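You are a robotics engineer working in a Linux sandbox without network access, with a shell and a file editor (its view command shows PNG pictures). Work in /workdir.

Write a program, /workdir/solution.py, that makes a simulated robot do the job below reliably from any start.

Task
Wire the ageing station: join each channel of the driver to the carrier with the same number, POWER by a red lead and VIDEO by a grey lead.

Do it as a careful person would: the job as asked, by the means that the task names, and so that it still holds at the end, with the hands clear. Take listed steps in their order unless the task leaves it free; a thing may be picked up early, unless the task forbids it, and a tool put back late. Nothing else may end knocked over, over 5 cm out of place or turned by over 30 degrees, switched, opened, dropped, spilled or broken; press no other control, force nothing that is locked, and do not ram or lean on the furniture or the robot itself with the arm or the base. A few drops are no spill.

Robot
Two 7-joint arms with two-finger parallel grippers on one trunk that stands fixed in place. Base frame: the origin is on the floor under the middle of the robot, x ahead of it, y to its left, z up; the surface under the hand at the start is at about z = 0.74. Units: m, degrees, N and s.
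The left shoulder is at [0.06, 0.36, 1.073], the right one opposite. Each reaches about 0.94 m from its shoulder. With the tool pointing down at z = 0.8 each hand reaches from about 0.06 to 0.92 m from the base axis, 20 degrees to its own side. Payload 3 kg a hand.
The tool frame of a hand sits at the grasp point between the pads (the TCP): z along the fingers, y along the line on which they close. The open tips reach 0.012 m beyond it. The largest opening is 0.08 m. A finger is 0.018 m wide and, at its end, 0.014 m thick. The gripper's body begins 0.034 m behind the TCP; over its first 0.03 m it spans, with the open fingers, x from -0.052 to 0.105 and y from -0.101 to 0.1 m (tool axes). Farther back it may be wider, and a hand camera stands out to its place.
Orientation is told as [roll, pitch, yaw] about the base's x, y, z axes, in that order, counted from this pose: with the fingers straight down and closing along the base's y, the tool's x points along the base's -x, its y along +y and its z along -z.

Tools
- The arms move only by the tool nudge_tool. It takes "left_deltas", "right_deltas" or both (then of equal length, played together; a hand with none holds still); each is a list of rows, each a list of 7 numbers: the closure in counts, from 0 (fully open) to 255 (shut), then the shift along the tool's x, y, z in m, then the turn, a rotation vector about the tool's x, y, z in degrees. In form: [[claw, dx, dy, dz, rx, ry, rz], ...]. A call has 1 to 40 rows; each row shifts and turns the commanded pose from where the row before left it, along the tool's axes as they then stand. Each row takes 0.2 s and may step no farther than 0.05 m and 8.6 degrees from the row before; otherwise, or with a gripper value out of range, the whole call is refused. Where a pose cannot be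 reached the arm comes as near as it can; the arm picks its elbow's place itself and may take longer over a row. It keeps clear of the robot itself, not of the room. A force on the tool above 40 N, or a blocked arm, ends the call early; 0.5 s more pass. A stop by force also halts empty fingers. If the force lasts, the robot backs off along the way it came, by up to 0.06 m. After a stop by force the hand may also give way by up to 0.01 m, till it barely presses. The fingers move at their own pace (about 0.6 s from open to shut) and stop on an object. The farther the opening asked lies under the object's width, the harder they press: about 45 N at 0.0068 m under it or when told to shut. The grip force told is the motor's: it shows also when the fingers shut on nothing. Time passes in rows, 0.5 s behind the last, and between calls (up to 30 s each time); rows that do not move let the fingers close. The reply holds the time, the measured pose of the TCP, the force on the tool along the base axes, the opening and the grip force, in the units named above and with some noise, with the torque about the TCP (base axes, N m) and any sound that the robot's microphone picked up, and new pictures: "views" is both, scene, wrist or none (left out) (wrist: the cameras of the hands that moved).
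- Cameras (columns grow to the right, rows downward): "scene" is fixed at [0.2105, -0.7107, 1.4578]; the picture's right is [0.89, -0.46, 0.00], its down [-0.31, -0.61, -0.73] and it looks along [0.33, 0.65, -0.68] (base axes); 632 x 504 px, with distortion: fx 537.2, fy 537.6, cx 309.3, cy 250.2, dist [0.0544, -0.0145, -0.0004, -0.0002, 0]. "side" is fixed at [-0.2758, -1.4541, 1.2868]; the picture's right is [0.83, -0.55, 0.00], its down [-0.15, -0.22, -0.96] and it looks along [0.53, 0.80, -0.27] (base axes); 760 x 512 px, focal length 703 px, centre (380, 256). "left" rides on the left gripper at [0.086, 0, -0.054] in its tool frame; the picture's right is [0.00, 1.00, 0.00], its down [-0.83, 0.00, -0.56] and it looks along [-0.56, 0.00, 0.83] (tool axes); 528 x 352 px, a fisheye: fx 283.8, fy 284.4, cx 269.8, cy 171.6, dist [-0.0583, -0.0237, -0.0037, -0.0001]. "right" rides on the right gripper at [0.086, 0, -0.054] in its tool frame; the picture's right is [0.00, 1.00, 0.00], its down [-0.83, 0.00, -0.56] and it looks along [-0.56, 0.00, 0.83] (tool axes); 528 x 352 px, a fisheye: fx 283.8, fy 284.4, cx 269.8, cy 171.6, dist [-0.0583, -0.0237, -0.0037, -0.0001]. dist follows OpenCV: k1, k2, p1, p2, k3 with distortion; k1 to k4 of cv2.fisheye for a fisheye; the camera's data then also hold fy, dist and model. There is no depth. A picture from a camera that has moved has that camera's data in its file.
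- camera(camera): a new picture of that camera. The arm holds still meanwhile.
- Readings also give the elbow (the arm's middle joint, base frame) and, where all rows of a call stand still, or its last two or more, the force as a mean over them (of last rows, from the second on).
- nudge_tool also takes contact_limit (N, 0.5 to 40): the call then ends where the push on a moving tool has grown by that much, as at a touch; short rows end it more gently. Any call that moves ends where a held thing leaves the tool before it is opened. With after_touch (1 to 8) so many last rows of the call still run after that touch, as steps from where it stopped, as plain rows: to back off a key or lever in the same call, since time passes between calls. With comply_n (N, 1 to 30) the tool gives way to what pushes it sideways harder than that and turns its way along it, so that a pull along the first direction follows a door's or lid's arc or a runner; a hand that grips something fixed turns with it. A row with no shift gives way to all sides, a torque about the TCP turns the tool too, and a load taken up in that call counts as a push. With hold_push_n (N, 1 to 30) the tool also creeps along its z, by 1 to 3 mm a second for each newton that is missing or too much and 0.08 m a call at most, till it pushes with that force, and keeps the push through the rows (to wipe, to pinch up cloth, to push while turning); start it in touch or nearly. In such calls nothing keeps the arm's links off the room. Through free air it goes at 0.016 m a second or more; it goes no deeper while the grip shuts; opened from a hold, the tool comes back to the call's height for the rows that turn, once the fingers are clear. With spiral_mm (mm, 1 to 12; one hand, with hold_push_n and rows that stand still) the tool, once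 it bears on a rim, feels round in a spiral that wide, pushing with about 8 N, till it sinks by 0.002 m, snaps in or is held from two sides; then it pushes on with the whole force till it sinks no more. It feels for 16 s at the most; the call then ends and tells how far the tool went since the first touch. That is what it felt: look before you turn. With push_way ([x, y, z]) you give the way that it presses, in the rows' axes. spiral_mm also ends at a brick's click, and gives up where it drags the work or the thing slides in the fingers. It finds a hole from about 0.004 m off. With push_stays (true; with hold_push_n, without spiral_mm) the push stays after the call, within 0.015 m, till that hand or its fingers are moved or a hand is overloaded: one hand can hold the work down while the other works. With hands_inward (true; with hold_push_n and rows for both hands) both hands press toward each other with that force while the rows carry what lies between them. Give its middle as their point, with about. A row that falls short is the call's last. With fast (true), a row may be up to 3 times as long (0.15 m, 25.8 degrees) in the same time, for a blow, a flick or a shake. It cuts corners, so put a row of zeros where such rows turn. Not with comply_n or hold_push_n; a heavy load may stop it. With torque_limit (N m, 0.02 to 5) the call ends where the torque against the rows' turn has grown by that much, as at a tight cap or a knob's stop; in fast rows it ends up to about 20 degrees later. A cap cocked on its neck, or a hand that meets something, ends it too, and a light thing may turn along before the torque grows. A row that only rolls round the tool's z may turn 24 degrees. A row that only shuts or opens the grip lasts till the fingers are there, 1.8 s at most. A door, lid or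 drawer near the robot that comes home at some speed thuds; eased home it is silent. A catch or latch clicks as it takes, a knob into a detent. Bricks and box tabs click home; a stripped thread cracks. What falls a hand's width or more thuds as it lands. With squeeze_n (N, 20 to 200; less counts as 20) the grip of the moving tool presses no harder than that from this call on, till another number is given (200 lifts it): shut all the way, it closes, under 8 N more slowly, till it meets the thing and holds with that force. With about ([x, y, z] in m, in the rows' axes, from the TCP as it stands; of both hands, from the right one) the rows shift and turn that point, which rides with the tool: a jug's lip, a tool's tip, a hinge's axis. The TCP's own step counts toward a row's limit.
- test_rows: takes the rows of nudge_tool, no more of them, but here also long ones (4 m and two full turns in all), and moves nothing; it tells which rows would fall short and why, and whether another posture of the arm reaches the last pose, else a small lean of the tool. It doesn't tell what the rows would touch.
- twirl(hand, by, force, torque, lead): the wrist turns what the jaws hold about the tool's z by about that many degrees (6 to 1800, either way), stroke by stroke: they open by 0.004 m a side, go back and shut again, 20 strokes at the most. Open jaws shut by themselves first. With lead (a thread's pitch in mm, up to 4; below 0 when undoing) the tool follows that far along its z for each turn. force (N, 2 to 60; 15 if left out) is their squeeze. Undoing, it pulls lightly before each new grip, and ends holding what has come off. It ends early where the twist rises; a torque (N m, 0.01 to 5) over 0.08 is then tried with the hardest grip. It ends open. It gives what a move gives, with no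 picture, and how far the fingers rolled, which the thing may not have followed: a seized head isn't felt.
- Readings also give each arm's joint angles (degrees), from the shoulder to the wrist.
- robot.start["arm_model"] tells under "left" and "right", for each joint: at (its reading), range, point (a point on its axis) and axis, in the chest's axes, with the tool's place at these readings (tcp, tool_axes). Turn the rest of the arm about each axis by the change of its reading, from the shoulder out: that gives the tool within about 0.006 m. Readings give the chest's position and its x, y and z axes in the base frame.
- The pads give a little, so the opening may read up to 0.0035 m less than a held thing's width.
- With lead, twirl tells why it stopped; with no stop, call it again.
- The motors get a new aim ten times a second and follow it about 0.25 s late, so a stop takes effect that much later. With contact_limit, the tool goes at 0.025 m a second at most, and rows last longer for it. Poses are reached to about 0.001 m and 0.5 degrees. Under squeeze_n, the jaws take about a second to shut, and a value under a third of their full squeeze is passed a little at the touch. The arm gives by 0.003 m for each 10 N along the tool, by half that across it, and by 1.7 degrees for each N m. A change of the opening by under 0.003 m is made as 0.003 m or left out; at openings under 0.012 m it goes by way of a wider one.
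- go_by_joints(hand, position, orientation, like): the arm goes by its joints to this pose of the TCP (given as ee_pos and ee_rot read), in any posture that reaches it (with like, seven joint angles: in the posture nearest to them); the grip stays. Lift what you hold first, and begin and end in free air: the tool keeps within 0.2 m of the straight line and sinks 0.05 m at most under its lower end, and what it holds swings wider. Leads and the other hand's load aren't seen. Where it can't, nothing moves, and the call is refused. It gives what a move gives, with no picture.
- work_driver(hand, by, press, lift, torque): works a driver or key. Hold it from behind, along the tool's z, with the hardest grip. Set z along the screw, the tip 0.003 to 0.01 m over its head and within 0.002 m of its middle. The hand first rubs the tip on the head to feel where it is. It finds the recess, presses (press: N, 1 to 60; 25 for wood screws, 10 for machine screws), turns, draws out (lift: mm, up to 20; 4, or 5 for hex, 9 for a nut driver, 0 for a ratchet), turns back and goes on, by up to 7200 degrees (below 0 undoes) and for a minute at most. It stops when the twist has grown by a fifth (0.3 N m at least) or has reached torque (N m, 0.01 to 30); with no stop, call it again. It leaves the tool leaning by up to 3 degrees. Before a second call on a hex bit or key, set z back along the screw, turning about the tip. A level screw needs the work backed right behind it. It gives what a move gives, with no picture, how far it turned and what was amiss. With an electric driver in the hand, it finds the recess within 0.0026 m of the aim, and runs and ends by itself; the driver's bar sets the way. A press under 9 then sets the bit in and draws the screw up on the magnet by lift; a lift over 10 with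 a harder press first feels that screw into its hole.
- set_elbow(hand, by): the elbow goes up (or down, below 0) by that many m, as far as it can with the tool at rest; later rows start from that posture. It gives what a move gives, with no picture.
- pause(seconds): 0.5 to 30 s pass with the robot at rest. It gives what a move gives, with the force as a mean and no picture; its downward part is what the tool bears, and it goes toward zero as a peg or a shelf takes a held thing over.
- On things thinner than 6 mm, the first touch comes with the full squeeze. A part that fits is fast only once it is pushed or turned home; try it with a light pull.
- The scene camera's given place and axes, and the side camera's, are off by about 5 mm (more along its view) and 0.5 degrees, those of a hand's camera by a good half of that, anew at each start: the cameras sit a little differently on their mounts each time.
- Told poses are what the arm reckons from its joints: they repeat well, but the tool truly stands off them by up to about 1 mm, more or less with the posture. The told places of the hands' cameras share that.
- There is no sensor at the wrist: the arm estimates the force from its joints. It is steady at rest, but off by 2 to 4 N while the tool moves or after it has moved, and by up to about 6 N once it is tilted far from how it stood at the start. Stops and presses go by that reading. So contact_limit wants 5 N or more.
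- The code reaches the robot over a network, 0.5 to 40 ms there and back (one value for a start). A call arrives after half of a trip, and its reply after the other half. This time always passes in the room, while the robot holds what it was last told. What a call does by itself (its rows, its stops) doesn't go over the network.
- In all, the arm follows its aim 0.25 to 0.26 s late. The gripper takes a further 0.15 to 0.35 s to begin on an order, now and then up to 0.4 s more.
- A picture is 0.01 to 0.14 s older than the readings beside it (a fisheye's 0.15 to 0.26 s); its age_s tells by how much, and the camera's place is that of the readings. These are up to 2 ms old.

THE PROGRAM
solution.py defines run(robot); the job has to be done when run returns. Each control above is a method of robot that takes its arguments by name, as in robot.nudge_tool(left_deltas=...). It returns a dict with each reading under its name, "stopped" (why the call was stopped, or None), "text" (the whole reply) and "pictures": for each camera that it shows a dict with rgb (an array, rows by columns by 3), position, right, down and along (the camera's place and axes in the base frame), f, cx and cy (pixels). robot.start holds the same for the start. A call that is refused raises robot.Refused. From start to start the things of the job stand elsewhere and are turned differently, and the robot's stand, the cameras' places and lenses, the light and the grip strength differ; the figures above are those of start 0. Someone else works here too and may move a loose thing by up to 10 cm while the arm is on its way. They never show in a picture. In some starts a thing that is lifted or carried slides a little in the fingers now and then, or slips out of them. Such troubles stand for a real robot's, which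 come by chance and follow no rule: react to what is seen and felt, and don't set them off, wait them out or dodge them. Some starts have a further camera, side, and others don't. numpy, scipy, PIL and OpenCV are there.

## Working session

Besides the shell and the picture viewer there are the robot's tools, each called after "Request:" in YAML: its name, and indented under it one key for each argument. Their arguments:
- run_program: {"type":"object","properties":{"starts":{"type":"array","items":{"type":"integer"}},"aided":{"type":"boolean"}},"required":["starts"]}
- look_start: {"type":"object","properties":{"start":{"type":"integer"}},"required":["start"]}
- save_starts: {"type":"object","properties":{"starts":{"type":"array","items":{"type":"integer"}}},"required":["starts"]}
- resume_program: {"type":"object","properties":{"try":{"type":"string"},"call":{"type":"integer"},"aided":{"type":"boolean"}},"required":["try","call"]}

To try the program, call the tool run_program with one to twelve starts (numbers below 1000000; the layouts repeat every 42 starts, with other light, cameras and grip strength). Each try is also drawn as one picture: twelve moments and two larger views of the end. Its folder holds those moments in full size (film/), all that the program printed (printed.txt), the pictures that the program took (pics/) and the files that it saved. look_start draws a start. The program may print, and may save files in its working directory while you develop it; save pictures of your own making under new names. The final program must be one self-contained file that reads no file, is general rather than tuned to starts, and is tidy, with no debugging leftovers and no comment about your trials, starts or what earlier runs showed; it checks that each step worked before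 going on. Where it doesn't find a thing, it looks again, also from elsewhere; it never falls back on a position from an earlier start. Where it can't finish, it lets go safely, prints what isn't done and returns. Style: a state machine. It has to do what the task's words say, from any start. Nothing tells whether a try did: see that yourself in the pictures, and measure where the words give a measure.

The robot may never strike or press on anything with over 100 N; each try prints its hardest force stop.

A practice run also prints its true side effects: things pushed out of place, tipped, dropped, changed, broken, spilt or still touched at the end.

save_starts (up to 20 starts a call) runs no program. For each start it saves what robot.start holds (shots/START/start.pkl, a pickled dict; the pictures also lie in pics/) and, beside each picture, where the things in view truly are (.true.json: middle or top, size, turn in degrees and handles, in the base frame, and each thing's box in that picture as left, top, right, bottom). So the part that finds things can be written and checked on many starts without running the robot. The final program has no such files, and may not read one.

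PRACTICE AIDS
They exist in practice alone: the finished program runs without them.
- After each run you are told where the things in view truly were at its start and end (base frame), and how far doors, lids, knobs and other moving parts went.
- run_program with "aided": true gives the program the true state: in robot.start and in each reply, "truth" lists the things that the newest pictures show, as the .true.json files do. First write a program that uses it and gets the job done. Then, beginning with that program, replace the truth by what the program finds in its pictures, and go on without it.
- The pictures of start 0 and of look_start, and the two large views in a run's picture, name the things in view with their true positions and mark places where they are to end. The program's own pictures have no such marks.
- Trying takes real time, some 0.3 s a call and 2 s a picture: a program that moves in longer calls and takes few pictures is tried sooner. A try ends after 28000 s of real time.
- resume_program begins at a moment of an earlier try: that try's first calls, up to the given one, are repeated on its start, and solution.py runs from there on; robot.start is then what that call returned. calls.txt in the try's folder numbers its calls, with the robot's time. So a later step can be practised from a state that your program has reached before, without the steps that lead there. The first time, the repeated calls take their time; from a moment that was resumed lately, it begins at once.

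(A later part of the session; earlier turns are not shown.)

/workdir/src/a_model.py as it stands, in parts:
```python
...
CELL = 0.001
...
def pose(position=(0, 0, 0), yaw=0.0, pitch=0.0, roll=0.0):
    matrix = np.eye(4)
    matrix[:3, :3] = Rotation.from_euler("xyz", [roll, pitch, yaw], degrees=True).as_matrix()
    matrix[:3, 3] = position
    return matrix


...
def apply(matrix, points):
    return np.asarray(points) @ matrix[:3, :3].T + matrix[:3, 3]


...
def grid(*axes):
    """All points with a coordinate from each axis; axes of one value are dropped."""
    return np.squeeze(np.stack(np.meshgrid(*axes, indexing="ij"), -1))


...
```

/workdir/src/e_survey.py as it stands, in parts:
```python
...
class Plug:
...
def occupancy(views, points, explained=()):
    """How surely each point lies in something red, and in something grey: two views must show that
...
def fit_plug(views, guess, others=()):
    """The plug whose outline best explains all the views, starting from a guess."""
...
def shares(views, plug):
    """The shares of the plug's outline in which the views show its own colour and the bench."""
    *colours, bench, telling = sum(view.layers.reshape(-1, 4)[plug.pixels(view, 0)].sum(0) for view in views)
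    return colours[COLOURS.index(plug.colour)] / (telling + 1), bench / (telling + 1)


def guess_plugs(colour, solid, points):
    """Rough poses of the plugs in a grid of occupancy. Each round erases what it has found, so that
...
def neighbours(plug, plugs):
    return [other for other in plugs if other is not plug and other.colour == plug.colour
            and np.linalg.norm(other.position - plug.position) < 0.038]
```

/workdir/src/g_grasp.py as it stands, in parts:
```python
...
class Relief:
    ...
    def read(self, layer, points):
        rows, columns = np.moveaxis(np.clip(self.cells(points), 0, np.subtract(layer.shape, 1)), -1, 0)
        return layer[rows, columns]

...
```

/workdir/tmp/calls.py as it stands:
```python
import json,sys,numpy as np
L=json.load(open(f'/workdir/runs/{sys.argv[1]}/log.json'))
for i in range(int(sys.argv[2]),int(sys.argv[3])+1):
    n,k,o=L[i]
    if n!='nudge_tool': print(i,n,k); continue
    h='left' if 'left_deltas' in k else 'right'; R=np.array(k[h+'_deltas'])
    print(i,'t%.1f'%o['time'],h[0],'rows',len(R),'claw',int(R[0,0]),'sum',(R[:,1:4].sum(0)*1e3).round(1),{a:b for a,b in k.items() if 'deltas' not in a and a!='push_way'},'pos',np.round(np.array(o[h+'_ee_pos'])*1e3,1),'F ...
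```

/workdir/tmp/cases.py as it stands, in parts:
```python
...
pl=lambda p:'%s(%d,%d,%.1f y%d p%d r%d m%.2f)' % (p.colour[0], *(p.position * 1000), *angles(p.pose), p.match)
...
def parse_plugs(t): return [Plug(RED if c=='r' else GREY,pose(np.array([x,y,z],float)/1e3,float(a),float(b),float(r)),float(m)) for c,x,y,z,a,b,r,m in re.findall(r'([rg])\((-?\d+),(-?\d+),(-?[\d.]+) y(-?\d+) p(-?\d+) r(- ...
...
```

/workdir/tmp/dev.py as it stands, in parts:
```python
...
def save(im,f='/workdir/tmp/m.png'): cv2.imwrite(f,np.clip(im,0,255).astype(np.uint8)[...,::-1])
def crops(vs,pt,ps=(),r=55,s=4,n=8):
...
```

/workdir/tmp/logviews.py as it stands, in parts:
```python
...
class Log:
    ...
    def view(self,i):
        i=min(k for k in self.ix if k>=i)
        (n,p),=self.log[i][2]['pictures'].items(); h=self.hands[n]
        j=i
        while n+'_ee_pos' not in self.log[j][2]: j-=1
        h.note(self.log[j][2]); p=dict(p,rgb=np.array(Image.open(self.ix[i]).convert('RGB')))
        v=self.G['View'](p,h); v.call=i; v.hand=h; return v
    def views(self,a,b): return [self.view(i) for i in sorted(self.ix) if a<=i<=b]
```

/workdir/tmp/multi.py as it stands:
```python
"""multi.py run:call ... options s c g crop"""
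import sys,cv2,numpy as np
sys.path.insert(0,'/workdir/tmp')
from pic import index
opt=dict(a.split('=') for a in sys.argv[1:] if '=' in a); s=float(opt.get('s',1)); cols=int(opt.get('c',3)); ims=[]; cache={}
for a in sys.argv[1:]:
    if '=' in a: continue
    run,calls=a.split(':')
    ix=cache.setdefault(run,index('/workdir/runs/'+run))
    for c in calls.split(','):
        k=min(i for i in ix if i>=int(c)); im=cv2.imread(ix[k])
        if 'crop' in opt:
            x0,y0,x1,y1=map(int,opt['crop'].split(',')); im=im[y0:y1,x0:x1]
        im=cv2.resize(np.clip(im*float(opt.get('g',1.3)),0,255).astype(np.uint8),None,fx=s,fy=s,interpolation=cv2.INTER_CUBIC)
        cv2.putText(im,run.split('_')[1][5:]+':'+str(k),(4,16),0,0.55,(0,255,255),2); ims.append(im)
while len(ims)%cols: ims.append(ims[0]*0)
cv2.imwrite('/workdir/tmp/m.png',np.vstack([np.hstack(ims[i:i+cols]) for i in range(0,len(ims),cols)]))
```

```bash
cd /workdir && python3 tmp/multi.py 017_start0:60,63,69,74,81,87,101,104,107 c=3 s=1.0 ; python3 tmp/calls.py 017_start0 82 98
```

```text
82 t1165.3 r rows 26 claw 255 sum [ -15.4 -106.3  -30.5] {'contact_limit': 16.0} pos [ 594.9 -239.5  788.1] F [0.1, -0.8, 0.5] w10.8 g45  
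83 t1166.5 r rows 3 claw 255 sum [-11.4  -0.2   0.3] {'contact_limit': 12} pos [ 606.2 -240.   787.6] F [-1.5, -1.1, 1.2] w10.8 g45  
84 t1167.4 r rows 2 claw 255 sum [-4.1  0.3 -0.2] {'contact_limit': 12} pos [ 611.1 -239.6  787.7] F [-1.9, 1.4, 1.4] w10.8 g45  
85 t1168.1 r rows 1 claw 255 sum [-1.7 -0.1 -0.1] {'contact_limit': 12} pos [ 611.8 -239.5  787.6] F [-4.0, 2.7, 1.0] w10.8 g45  
86 pause {'seconds': 0.6}
87 camera {'camera': 'right'}
88 t1169.9 r rows 1 claw 255 sum [-2.  0. -0.] {} pos [ 612.9 -239.6  787.7] F [-7.1, 1.3, -1.6] w10.8 g45  
89 t1170.6 r rows 1 claw 255 sum [-2.  0. -0.] {} pos [ 613.6 -239.6  787.6] F [-10.9, 0.5, 2.2] w10.8 g45  
90 t1171.3 r rows 1 claw 255 sum [-2.  0. -0.] {} pos [ 614.6 -239.7  787.7] F [-12.8, 1.4, 3.6] w10.8 g45  
91 t1172.1 r rows 1 claw 255 sum [-2.  0. -0.] {} pos [ 615.  -239.7  787.7] F [-15.8, 0.8, 4.9] w10.8 g44  
92 t1173.0 r rows 2 claw 255 sum [5.8 0.  0.1] {} pos [ 615.  -239.8  787.7] F [0.7, 2.8, -0.3] w10.8 g45  
93 t1190.1 r rows 2 claw 255 sum [-0. -0. -0.] {'hold_push_n': 12, 'spiral_mm': 6} pos [ 616.7 -239.4  790.8] F [-8.9, -1.8, -1.0] w10.8 g45  
94 t1191.8 r rows 6 claw 255 sum [20.5  0.4  0.6] {} pos [ 599.2 -238.   792.2] F [1.5, 0.6, -2.7] w10.8 g45  
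95 t1199.2 r rows 19 claw 255 sum [106.5  92.  -30.1] {'contact_limit': 14} pos [ 491.9 -145.8  821.8] F [0.7, -0.4, -0.7] w10.8 g45  
96 t1202.6 r rows 13 claw 255 sum [-0.1  0.  62. ] {'contact_limit': 8} pos [ 491.9 -146.3  762.3] F [-0.7, -1.9, 3.6] w10.8 g45 row 13 (right hand): the force on the tool changed by as much as was asked; the 
97 t1203.9 r rows 2 claw 198 sum [0. 0. 0.] {} pos [ 492.5 -145.6  761.3] F [0.1, -0.8, 1.5] w17.8 g0  
98 t1210.8 r rows 16 claw 198 sum [   0.     0.  -158.1] {'contact_limit': 11} pos [ 491.5 -146.6  920. ] F [-1.1, -0.6, -1.5] w17.8 g0  
```

View /workdir/tmp/m.png

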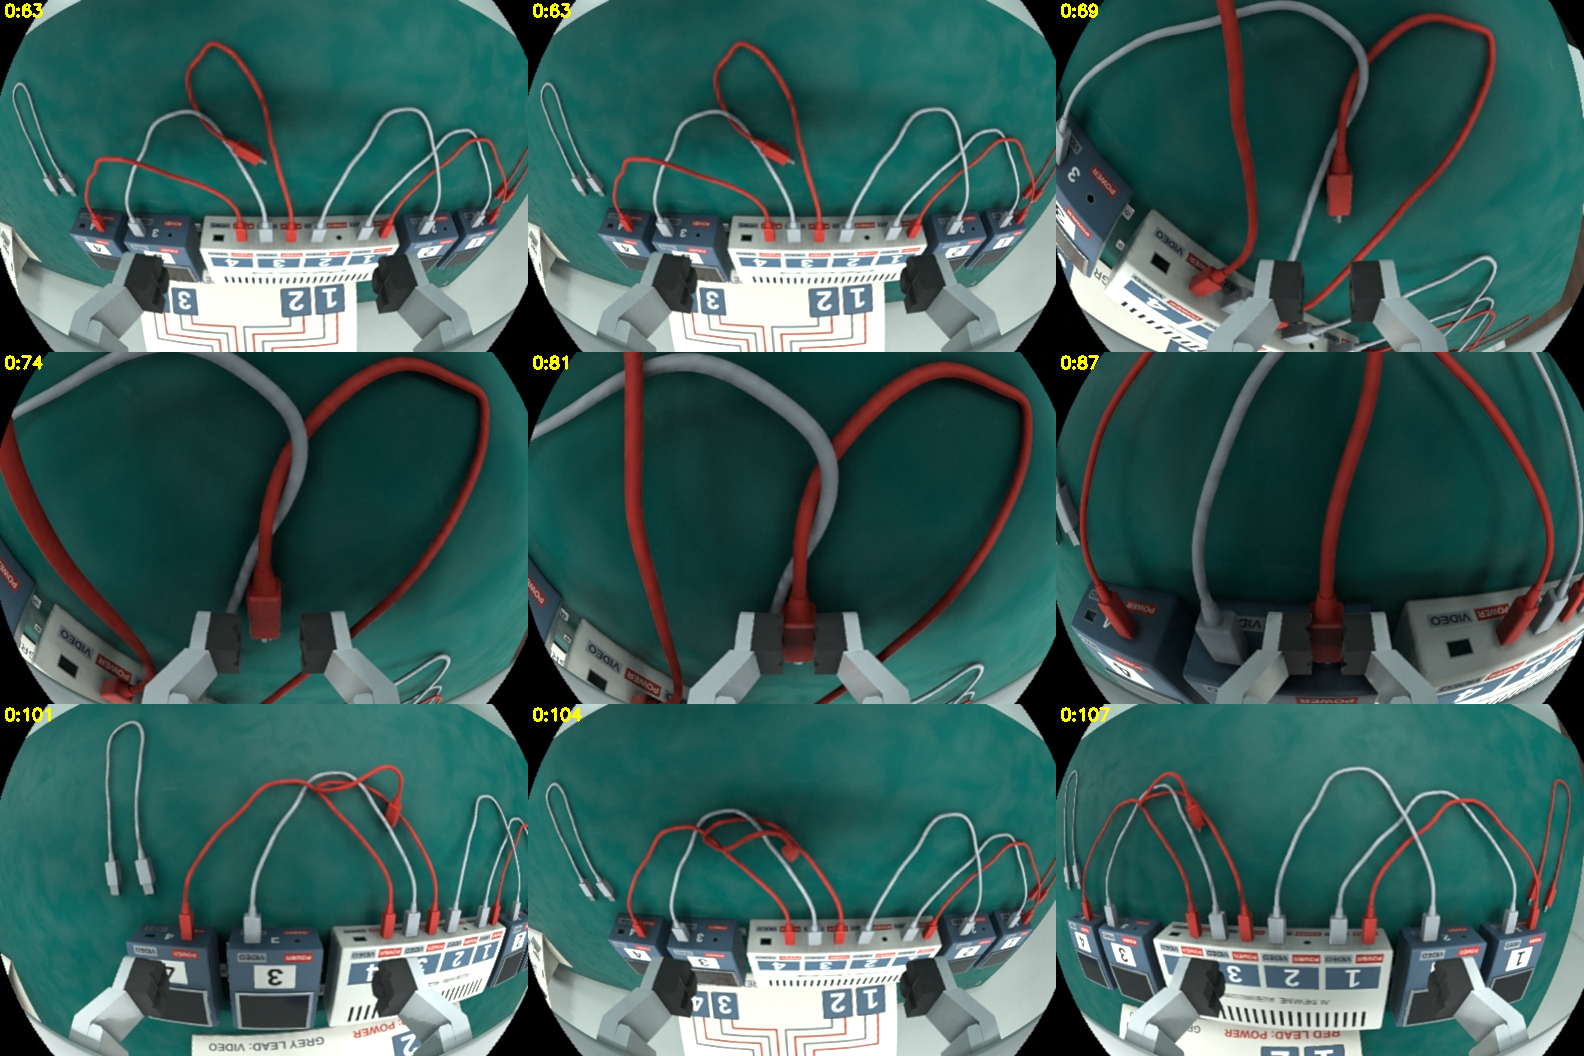

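```bash
cd /workdir && cat > tmp/t19.py <<'EOF'
exec(open('/workdir/tmp/cases.py').read())
L=Log('/workdir/runs/017_start0',globals())
for call,txt in ((74,'r(-113,-65,7.2 y51 p-1 r-3 m0.82)'),(77,'r(-113,-65,7.2 y51 p-1 r-3 m0.82)'),(81,'r(-113,-65,7.2 y51 p-1 r-3 m0.82)'),(155,'r(-43,344,5.9 y-16 p-1 r0 m0.77)'),(159,'r(-43,344,5.9 y-16 p-1 r0 m0.77)')):
    v=L.view(call); p=parse_plugs(txt)[0]; f=fit_plug([v],p); print(call,(apply(np.linalg.inv(p.pose),f.position)*1e3).round(1),pl(f))
rows=[]
for a,b in ((99,107),(108,138)):
    vs=L.views(a,b); y=-0.07
    points = grid(np.arange(-0.32, 0.14, CELL), np.arange(y-0.13, y+0.13, CELL), np.arange(0.003, 0.025, 0.003))
    solid=occupancy(vs,points); gs=guess_plugs(RED,solid[...,0],points)
    print('guesses',[pl(g) for g in gs],'fits',[[pl(fit_plug(vs,Plug(RED,g.pose@pose(yaw=f)),neighbours(g,gs))) for f in (0,180)] for g in gs])
    p=fit_plug(vs,Plug(RED,pose((-0.1257,-0.073,0.015),30))); print('direct',pl(p),shares(vs,p))
    rows.append(crops(vs,p.position,[p],r=45,s=4,n=4))
w=max(r.shape[1] for r in rows); save(np.vstack([np.pad(r,((0,0),(0,w-r.shape[1]),(0,0))) for r in rows]))
EOF
python3 tmp/t19.py
```

```text
74 [ 3.5  0.1 -5.3] r(-110,-62,2.0 y50 p-12 r-7 m0.39)
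77 [ 1.   0.2 -3.1] r(-112,-64,4.1 y50 p-9 r-5 m0.76)
81 [-4.  -1.8  1.9] r(-114,-69,9.2 y42 p-10 r-3 m-2.03)
155 [ 5.1 -0.3 -5.1] r(-38,342,0.9 y-14 p-9 r0 m0.75)
159 [1.3 1.1 2.3] r(-41,344,8.2 y-20 p-11 r-12 m-6.43)
guesses ['r(-150,-142,6.0 y130 p0 r0 m0.00)', 'r(-126,-72,6.0 y0 p0 r0 m0.00)'] fits [['r(-150,-142,12.2 y125 p4 r0 m-0.36)', 'r(-150,-142,14.0 y-48 p3 r-5 m-0.26)'], ['r(-126,-73,13.2 y4 p13 r7 m0.07)', 'r(-129,-73,15.8 y-178 p-6 r-2 m0.19)']]
direct r(-127,-72,12.6 y35 p-8 r-2 m0.29) (np.float32(0.7306275), np.float32(0.21744354))
guesses ['r(-147,-154,12.0 y59 p0 r0 m0.00)', 'r(-126,-72,9.0 y170 p0 r0 m0.00)'] fits [['r(-147,-154,13.6 y66 p-8 r-11 m-0.06)', 'r(-148,-154,12.3 y-122 p16 r4 m-0.36)'], ['r(-128,-73,14.8 y178 p-14 r-13 m0.16)', 'r(-125,-73,12.9 y-1 p12 r12 m0.05)']]
direct r(-127,-72,13.8 y34 p-5 r8 m0.15) (np.float32(0.69356436), np.float32(0.2223334))
```

View /workdir/tmp/m.png

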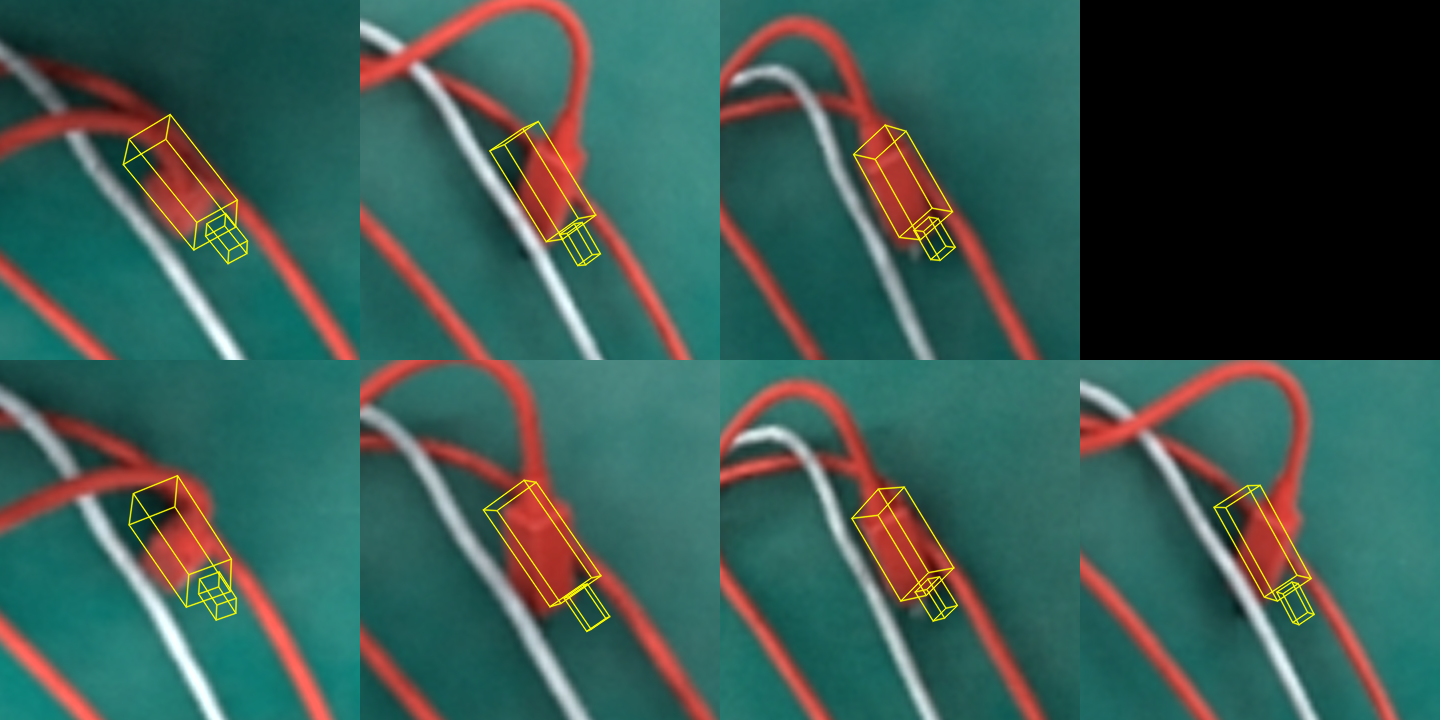

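```bash
cd /workdir && cat > tmp/t20.py <<'EOF'
import glob,re,numpy as np
A={0:[],1:[]}
for f in sorted(glob.glob('/workdir/runs/01[347]_*/notes.txt')):
    ls=[l for l in open(f) if re.match(r'\d+-\d+ ',l)]
    for i,l in enumerate(ls):
        if ' push: ' in l and 'line_up' in ls[i-1]:
            idle=float(re.findall(r':(-?\d+)',ls[i-1].split('line_up:')[1])[-1])
            s=np.array(re.findall(r'(-?[\d.]+):(-?\d+)',l.split('push:')[1]),float); s[:,1]-=idle
            if s[:,1].max()<=11: continue
            a=np.argmax(s[:,1]>4); b=np.argmax(s[:,1]>11)
            A[int('feel' in ls[i+1])].append((round(s[b,0]-s[a,0],1),f[14:25],l.split('push:')[1][:60]))
for k in A:
    print('feel' if k else 'in',len(A[k]),[float(a[0]) for a in sorted(A[k])][:40])
for a in sorted(A[0])[:4]+sorted(A[1])[-6:]: print(a)
EOF
python3 tmp/t20.py
```

```text
in 87 [0.8, 0.8, 1.0, 1.6, 1.6, 1.6, 1.6, 1.6, 1.7, 1.7, 1.8, 1.8, 1.8, 1.8, 1.8, 1.8, 1.8, 1.9, 1.9, 1.9, 2.0, 2.0, 2.0, 2.0, 2.1, 2.1, 2.1, 2.1, 2.3, 2.4, 2.4, 2.5, 2.5, 2.6, 2.7, 2.7, 2.8, 2.8, 2.9, 2.9]
feel 27 [0.0, 0.0, 0.0, 0.0, 0.0, 0.0, 0.0, 0.0, 0.0, 0.0, 0.0, 0.0, 0.0, 0.0, 0.0, 0.0, 0.0, 0.0, 0.1, 0.1, 0.1, 0.2, 0.2, 0.2, 0.4, 0.5, 1.4]
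(np.float64(0.8), '014_start3/', ' -1.0:2 0.4:1 1.6:3 2.3:6 5.3:4 6.2:10 6.7:12 7.0:17 9.3:18 ')
(np.float64(0.8), '014_start7/', ' -1.5:0 0.5:-0 1.4:4 2.6:10 3.4:13 4.0:16 5.1:21 7.6:19 9.3:')
(np.float64(1.0), '014_start11', ' -1.3:1 0.2:3 1.3:5 3.7:4 4.5:8 5.5:13 6.5:17 9.6:12 off [-0')
(np.float64(1.6), '014_start0/', ' -1.0:1 0.9:4 1.9:5 4.4:6 5.3:8 6.2:11 6.9:14 9.6:12 11.3:13')
(np.float64(0.2), '014_start4/', ' -2.0:-1 -1.8:5 -1.6:10 off [-1.2 -0.1]\n')
(np.float64(0.2), '014_start4/', ' -2.4:-0 -1.7:5 -1.7:10 -1.5:16 off [-1. -1.]\n')
(np.float64(0.2), '014_start5/', ' -1.8:2 -0.9:6 -0.9:11 -0.7:16 off [ 0.1 -1.3]\n')
(np.float64(0.4), '014_start3/', ' -8.7:3 -8.6:9 -8.2:16 off [ 1.1 -0.6]\n')
(np.float64(0.5), '014_start3/', ' -1.9:-2 -1.3:4 -0.8:9 -0.8:14 off [0.9 1.7]\n')
(np.float64(1.4), '017_start0/', ' -3.5:7 -2.8:11 -1.8:13 -1.4:16 off [ 0.  -0.1]\n')
```

```bash
cd /workdir; ls; wc -l src/*; cat src/a_model.py src/b_view.py src/c_hand.py
```

```text
build.sh
pics
runs
shots
solution.py
src
start0
tmp
  142 src/a_model.py
  106 src/b_view.py
  121 src/c_hand.py
  102 src/d_rig.py
  228 src/e_survey.py
   62 src/f_cord.py
  336 src/g_grasp.py
  444 src/h_job.py
   65 src/z_dev.py
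 1606 total
"""Wire the ageing station: driver channel n to carrier n, POWER in red and VIDEO in grey.

The hand cameras find the row of boxes and are calibrated on its sockets. After that all
geometry is in the rig frame: its origin lies on the bench under the middle of the driver's
front, x runs into the sockets, y to the left and z up. Lengths are in m, angles in degrees.
"""
import collections
import functools
import itertools
from dataclasses import dataclass, replace

import cv2
import numpy as np
from scipy import ndimage, optimize
from scipy.spatial.transform import Rotation

# ---------------------------------------------------------------- the things of the job

COLOURS = RED, GREY = "red", "grey"
BENCH_HEIGHT = 0.74
SOCKET_HEIGHT = 0.036
BOX_HEIGHT, BOX_DEPTH = 0.054, 0.11
SCREEN_HEIGHT, SCREEN_SETBACK = 0.058, 0.05
DRIVER_HALF_WIDTH, CARRIER_HALF_WIDTH = 0.126, 0.046
CARRIER_Y = (0.302, 0.192, -0.192, -0.302)
CHANNEL_Y = (0.09, 0.03, -0.03, -0.09)

# A plug's frame sits in the middle of its body, with x toward the tip.
BODY_HALF = {RED: np.array([0.014, 0.006, 0.006]), GREY: np.array([0.014, 0.008, 0.006])}
TIP_HALF = {RED: np.array([0.00475, 0.00275, 0.00275]), GREY: np.array([0.006, 0.00625, 0.004])}
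BOOT_END = 0.024
SEATED_X = -0.014
CORD_LENGTH, CORD_RADIUS = 0.33, 0.002
CELL = 0.001


@dataclass(frozen=True)
class Socket:
    channel: int
    colour: str
    on_driver: bool

    @property
    def y(self):
        centre, half_gap = (CHANNEL_Y, 0.015) if self.on_driver else (CARRIER_Y, 0.022)
        return centre[self.channel] + (half_gap if self.colour == RED else -half_gap)

    @property
    def mate(self):
        return Socket(self.channel, self.colour, not self.on_driver)

    def __str__(self):
        box = "driver channel" if self.on_driver else "carrier"
        return f"{box} {self.channel + 1} {'POWER' if self.colour == RED else 'VIDEO'}"


SOCKETS = [Socket(*key) for key in itertools.product(range(4), (RED, GREY), (True, False))]
LINKS = [socket for socket in SOCKETS if socket.on_driver]
BOXES = ([((0, -DRIVER_HALF_WIDTH, 0), (BOX_DEPTH, DRIVER_HALF_WIDTH, BOX_HEIGHT))]
         + [((setback, y - CARRIER_HALF_WIDTH, 0), (BOX_DEPTH, y + CARRIER_HALF_WIDTH, top))
            for y in CARRIER_Y
            for setback, top in ((0, BOX_HEIGHT), (SCREEN_SETBACK, SCREEN_HEIGHT))])

# ---------------------------------------------------------------- the robot

FULL_OPENING = 0.08
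FINGER_REACH, FINGER_HALF_WIDTH, FINGER_THICKNESS = 0.012, 0.009, 0.014
CAMERA_IN_TOOL = np.array([0.086, 0.0, -0.054])
CAMERA_LEAN = 34.0
CAMERA_BOX = (0.075, -0.016, -0.07), (0.1, 0.016, -0.047)
WRIST_BEHIND_TCP, WRIST_REACH = 0.207, 0.785
FINGERS_DOWN = np.diag([-1.0, 1.0, -1.0, 1.0])


def gripper_boxes(opening):
    """The two pads, the fingers above them, the palm and the camera, in the tool frame."""
    boxes = []
    for half, inner, outer, top, bottom in ((FINGER_HALF_WIDTH, 0, FINGER_THICKNESS, -0.005, FINGER_REACH),
                                            (0.0105, 0.003, 0.021, -0.015, -0.005),
                                            (0.0105, 0.003, 0.027, -0.034, -0.013)):
        for side in (1, -1):
            low, high = sorted(side * (opening / 2 + np.array([inner, outer])))
            boxes.append(((-half, low, top), (half, high, bottom)))
    return boxes + [((-0.016, -0.101, -0.06), (0.016, 0.101, -0.034)),
                    ((-0.022, -0.101, -0.06), (0.022, 0.101, -0.042)),
                    ((-0.052, -0.03, -0.07), (-0.028, 0.03, -0.043))]


# ---------------------------------------------------------------- geometry

def pose(position=(0, 0, 0), yaw=0.0, pitch=0.0, roll=0.0):
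    matrix = np.eye(4)
    matrix[:3, :3] = Rotation.from_euler("xyz", [roll, pitch, yaw], degrees=True).as_matrix()
    matrix[:3, 3] = position
    return matrix


def tool_pose(position=(0, 0, 0), yaw=0.0, pitch=0.0, roll=0.0):
    return pose(position, yaw, pitch, roll) @ FINGERS_DOWN


def angles(matrix):
    """Yaw, pitch and roll of a pose."""
    return Rotation.from_matrix(matrix[:3, :3]).as_euler("xyz", degrees=True)[::-1]


def shifted(matrix, by):
    moved = matrix.copy()
    moved[:3, 3] += by
    return moved


def at_height(matrix, z):
    return shifted(matrix, (0, 0, z - matrix[2, 3]))


def apply(matrix, points):
    return np.asarray(points) @ matrix[:3, :3].T + matrix[:3, 3]


def separation(a, b):
    """Distance and angle between two poses."""
    turn = Rotation.from_matrix(a[:3, :3].T @ b[:3, :3]).magnitude()
    return np.linalg.norm(a[:3, 3] - b[:3, 3]), np.degrees(turn)


def span(low, high, step):
    return np.linspace(low, high, round((high - low) / step) + 1)


def grid(*axes):
    """All points with a coordinate from each axis; axes of one value are dropped."""
    return np.squeeze(np.stack(np.meshgrid(*axes, indexing="ij"), -1))


def corners(low, high):
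    return np.array(list(itertools.product(*zip(low, high))), float)


def ramp(value, zero, one):
    return np.clip((value - zero) / (one - zero), 0, 1)


# ---------------------------------------------------------------- pictures

@functools.lru_cache(maxsize=4)
def fisheye_rays(shape, fx, fy, cx, cy, dist):
    """The unit ray of each pixel, in the camera's axes."""
    rows, columns = np.indices(shape)
    x, y = (columns - cx) / fx, (rows - cy) / fy
    radius = np.hypot(x, y) + 1e-9
    table = np.linspace(0, 1.3, 400)
    angle = np.interp(radius, table * np.polyval([*dist[::-1], 1], table ** 2), table)
    scale = np.sin(angle) / radius
    return np.stack([x * scale, y * scale, np.cos(angle)], -1).astype(np.float32)


def disc(radius):
    return cv2.getStructuringElement(cv2.MORPH_ELLIPSE, (2 * radius + 1, 2 * radius + 1))


class View:
    """A hand camera's picture, with the camera's pose in the rig frame."""

    FIELD = 0.95

    def __init__(self, picture, hand):
        self.rgb = picture["rgb"].astype(np.float32)
        self.focal = np.array([picture["f"], picture["fy"]])
        self.centre = np.array([picture["cx"], picture["cy"]])
        self.dist = tuple(picture["dist"])
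        self.told = np.eye(4)
        axes = np.transpose([picture["right"], picture["down"], picture["along"]])
        self.told[:3, :3] = Rotation.from_matrix(axes).as_matrix()
        self.told[:3, 3] = picture["position"]
        self.opening = hand.opening
        self.tool = hand.pose
        self.place(hand.frame, hand.mount)

    def place(self, frame, mount):
        self.pose = np.linalg.inv(frame) @ self.told @ mount
        self.position = self.pose[:3, 3]

    def project(self, points):
        """Column and row of each point; far outside the picture if the lens doesn't see it."""
        local = (np.asarray(points) - self.position) @ self.pose[:3, :3]
        radius = np.hypot(local[..., 0], local[..., 1]) + 1e-9
        angle = np.arctan2(radius, local[..., 2])
        scale = angle * np.polyval([*self.dist[::-1], 1], angle ** 2) / radius
        pixels = local[..., :2] * scale[..., None] * self.focal + self.centre
        return np.where(angle[..., None] < self.FIELD, pixels, -1e3)

    @staticmethod
    def read(image, pixels):
        flat = pixels.reshape(-1, 2).astype(np.float32)
        block = np.resize(flat, (len(flat) // 1024 + 1, 1024, 2))
        values = cv2.remap(image, block, None, cv2.INTER_LINEAR)
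        values = values.reshape(-1, *image.shape[2:])[:len(flat)]
        return values.reshape(pixels.shape[:-1] + image.shape[2:])

    def sample(self, image, points):
        return self.read(image, self.project(points))

    def shows(self, points):
        pixels = self.project(points)
        return np.all((pixels >= 0) & (pixels <= np.subtract(self.rgb.shape[1::-1], 1)))

    def rays(self):
        local = fisheye_rays(self.rgb.shape[:2], *self.focal, *self.centre, self.dist)
        return local @ self.pose[:3, :3].T.astype(np.float32)

    def covered_by(self, boxes, frame=np.eye(4), margin=0.002):
        """The pixels that look at any of these boxes, each given by two corners in a frame."""
        slopes = 1 / (np.moveaxis(self.rays @ np.float32(frame[:3, :3]), -1, 0).copy() + 1e-7)
        origin = apply(np.linalg.inv(frame), self.position)
        covered = False
        for low, high in boxes:
            first = np.float32(low - origin - margin)[:, None, None] * slopes
            second = np.float32(high - origin + margin)[:, None, None] * slopes
            enter, leave = np.minimum(first, second).max(0), np.maximum(first, second).min(0)
            covered = covered | ((enter < leave) & (leave > 0))
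        return covered

    def warmth(self):
        """About -0.45 on the green bench, 0 on grey and 0.45 on red."""
        smooth = cv2.GaussianBlur(self.rgb, (0, 0), 0.5)
        return (smooth[..., 0] - smooth[..., 1]) / (smooth[..., 0] + smooth[..., 1] + 2)


    def layers(self):
        """How surely each pixel shows a red lead, a grey lead and the bare bench, and whether it
        tells at all: the boxes, the gripper and the floor beyond the bench don't."""
        hidden = (self.covered_by(BOXES) | self.covered_by(gripper_boxes(self.opening), self.tool)
                  | (self.rays @ self.pose[:3, 2] < np.cos(self.FIELD)))
        red, solid = ramp(self.warmth, 0.05, 0.3), ramp(self.warmth, -0.27, -0.08)
        floor = cv2.morphologyEx(np.uint8((solid > 0.5) | hidden), cv2.MORPH_OPEN, disc(24))
        telling = ~hidden & ~cv2.dilate(floor & ~hidden, disc(2)).astype(bool)
        bench_light = np.median(self.rgb[telling & (solid < 0.5), 0])
        solid = solid * ramp(self.rgb[..., 0], bench_light, 2 * bench_light)
        grey = np.minimum(solid, 1 - cv2.dilate(red, disc(2)))
        return np.float32(np.dstack([red, grey, 1 - solid, telling]) * telling[..., None])

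    def soft_layers(self):
        return cv2.GaussianBlur(self.layers, (0, 0), 1.0)

# ---------------------------------------------------------------- the hands

class Hand:
    """One arm. It takes and tells poses in the rig frame, as its own camera has measured it."""

    def __init__(self, robot, name):
        self.robot, self.name = robot, name
        self.side = 1 if name == "left" else -1
        self.forget_rig()
        self.note(robot.start)
        self.base_aim = self.base_pose
        self.claw = self.counts(self.opening)
        chest = np.array(robot.start["chest position"])
        self.shoulder = chest + robot.start["arm_model"][name]["point"][1]
        self.home = tool_pose(self.shoulder + (0.36, 0.16 * self.side, -0.02))

    def forget_rig(self):
        self.frame = pose((0, 0, BENCH_HEIGHT))
        self.mount = np.eye(4)
        self.carrier_offsets = np.zeros((4, 3))

    @staticmethod
    def counts(opening):
        return int(np.clip(round(255 * (1 - opening / FULL_OPENING)), 0, 255))

    def note(self, reply):
        roll, pitch, yaw = reply[f"{self.name}_ee_rot"]
        self.base_pose = tool_pose(reply[f"{self.name}_ee_pos"], yaw, pitch, roll)
        self.force = np.array(reply[f"{self.name}_wrist_force"]) @ self.frame[:3, :3]
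        self.opening = reply[f"{self.name}_gripper_width"]
        self.snapped = "snap" in reply["text"]

    @property
    def pose(self):
        return np.linalg.inv(self.frame) @ self.base_pose

    @property
    def aim(self):
        return np.linalg.inv(self.frame) @ self.base_aim

    def socket_position(self, socket):
        offset = 0 if socket.on_driver else self.carrier_offsets[socket.channel]
        return np.array([0, socket.y, SOCKET_HEIGHT]) + offset

    def spare_reach(self, tool):
        """How much farther the arm could stretch at this pose of the tool."""
        wrist = apply(self.frame @ tool, (0, 0, -WRIST_BEHIND_TCP))
        return WRIST_REACH - np.linalg.norm(wrist - self.shoulder)

    def move(self, *waypoints, step=0.04, turn=8.0, opening=None, rest=0, **options):
        """Go through the waypoints in straight lines. Tells whether nothing stopped the hand."""
        if opening is not None:
            self.claw = self.counts(opening)
        path = [self.base_aim]
        for waypoint in waypoints:
            start, goal = path[-1], self.frame @ waypoint
            distance, angle = separation(start, goal)
            count = int(np.ceil(max(distance / step, angle / turn, 1e-6) - 1e-9))
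            spin = Rotation.from_matrix(start[:3, :3].T @ goal[:3, :3]).as_rotvec()
            for share in np.arange(1, count + 1) / count:
                between = shifted(start, share * (goal - start)[:3, 3])
                between[:3, :3] = start[:3, :3] @ Rotation.from_rotvec(share * spin).as_matrix()
                path.append(between)
        path += path[-1:] * rest
        return all(self.play(path[i:i + 41], options) for i in range(0, len(path) - 1, 40))

    def play(self, path, options):
        rows = []
        for before, after in zip(path, path[1:]):
            delta = np.linalg.inv(before) @ after
            spin = Rotation.from_matrix(delta[:3, :3]).as_rotvec(degrees=True)
            rows.append([self.claw, *map(float, delta[:3, 3]), *map(float, spin)])
        reply = self.robot.nudge_tool(**{f"{self.name}_deltas": rows}, **options)
        self.note(reply)
        self.base_aim = self.base_pose if reply["stopped"] else path[-1]
        return not reply["stopped"]

    def trim(self):
        """Count the next move from where the hand is, so that it makes up for the arm's error."""
        self.base_aim = self.base_pose

    def travel(self, *waypoints, tolerance=0.003, **options):
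        """Move through free air and make sure that the hand has arrived."""
        for _ in range(3):
            if not self.move(*waypoints, **options):
                return False
            distance, angle = separation(self.pose, waypoints[-1])
            if distance < tolerance and angle < 1.5:
                return True
            self.trim()
            waypoints = waypoints[-1:]
        return False

    def fly(self, goal, **options):
        """Go to a pose by a way that stays above the boxes and the leads."""
        height = max(0.11, min(self.aim[2, 3], goal[2, 3]))
        way = [at_height(end, height) for end in (self.aim, goal) if end[2, 3] < height]
        return self.travel(*way, goal, **options)

    def park(self):
        if separation(self.base_pose, self.home)[0] > 0.01:
            self.fly(np.linalg.inv(self.frame) @ self.home, tolerance=0.01)

    def look(self):
        """A picture, once the arm has been still for longer than the picture is old."""
        self.note(self.robot.pause(seconds=0.6))
        return View(self.robot.camera(camera=self.name)["pictures"][self.name], self)

    def look_at(self, target, distance, tilt, lead=0.0, yaw=0.0, roll=0.0):
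        """Look at a point along a line tilted from the vertical, with the camera's axis a further
        `lead` ahead. Where the arm is too short for that, the line is tilted more."""
        for tilt in np.arange(tilt, 66, 3.0):
            sight = pose(yaw=yaw, pitch=-tilt)[:3, 2]
            goal = tool_pose(target + distance * sight, yaw, CAMERA_LEAN - tilt - lead, roll)
            goal = goal @ pose(-CAMERA_IN_TOOL)
            if self.spare_reach(goal) > 0:
                self.fly(goal, opening=FULL_OPENING)
                return self.look()
        return None
```

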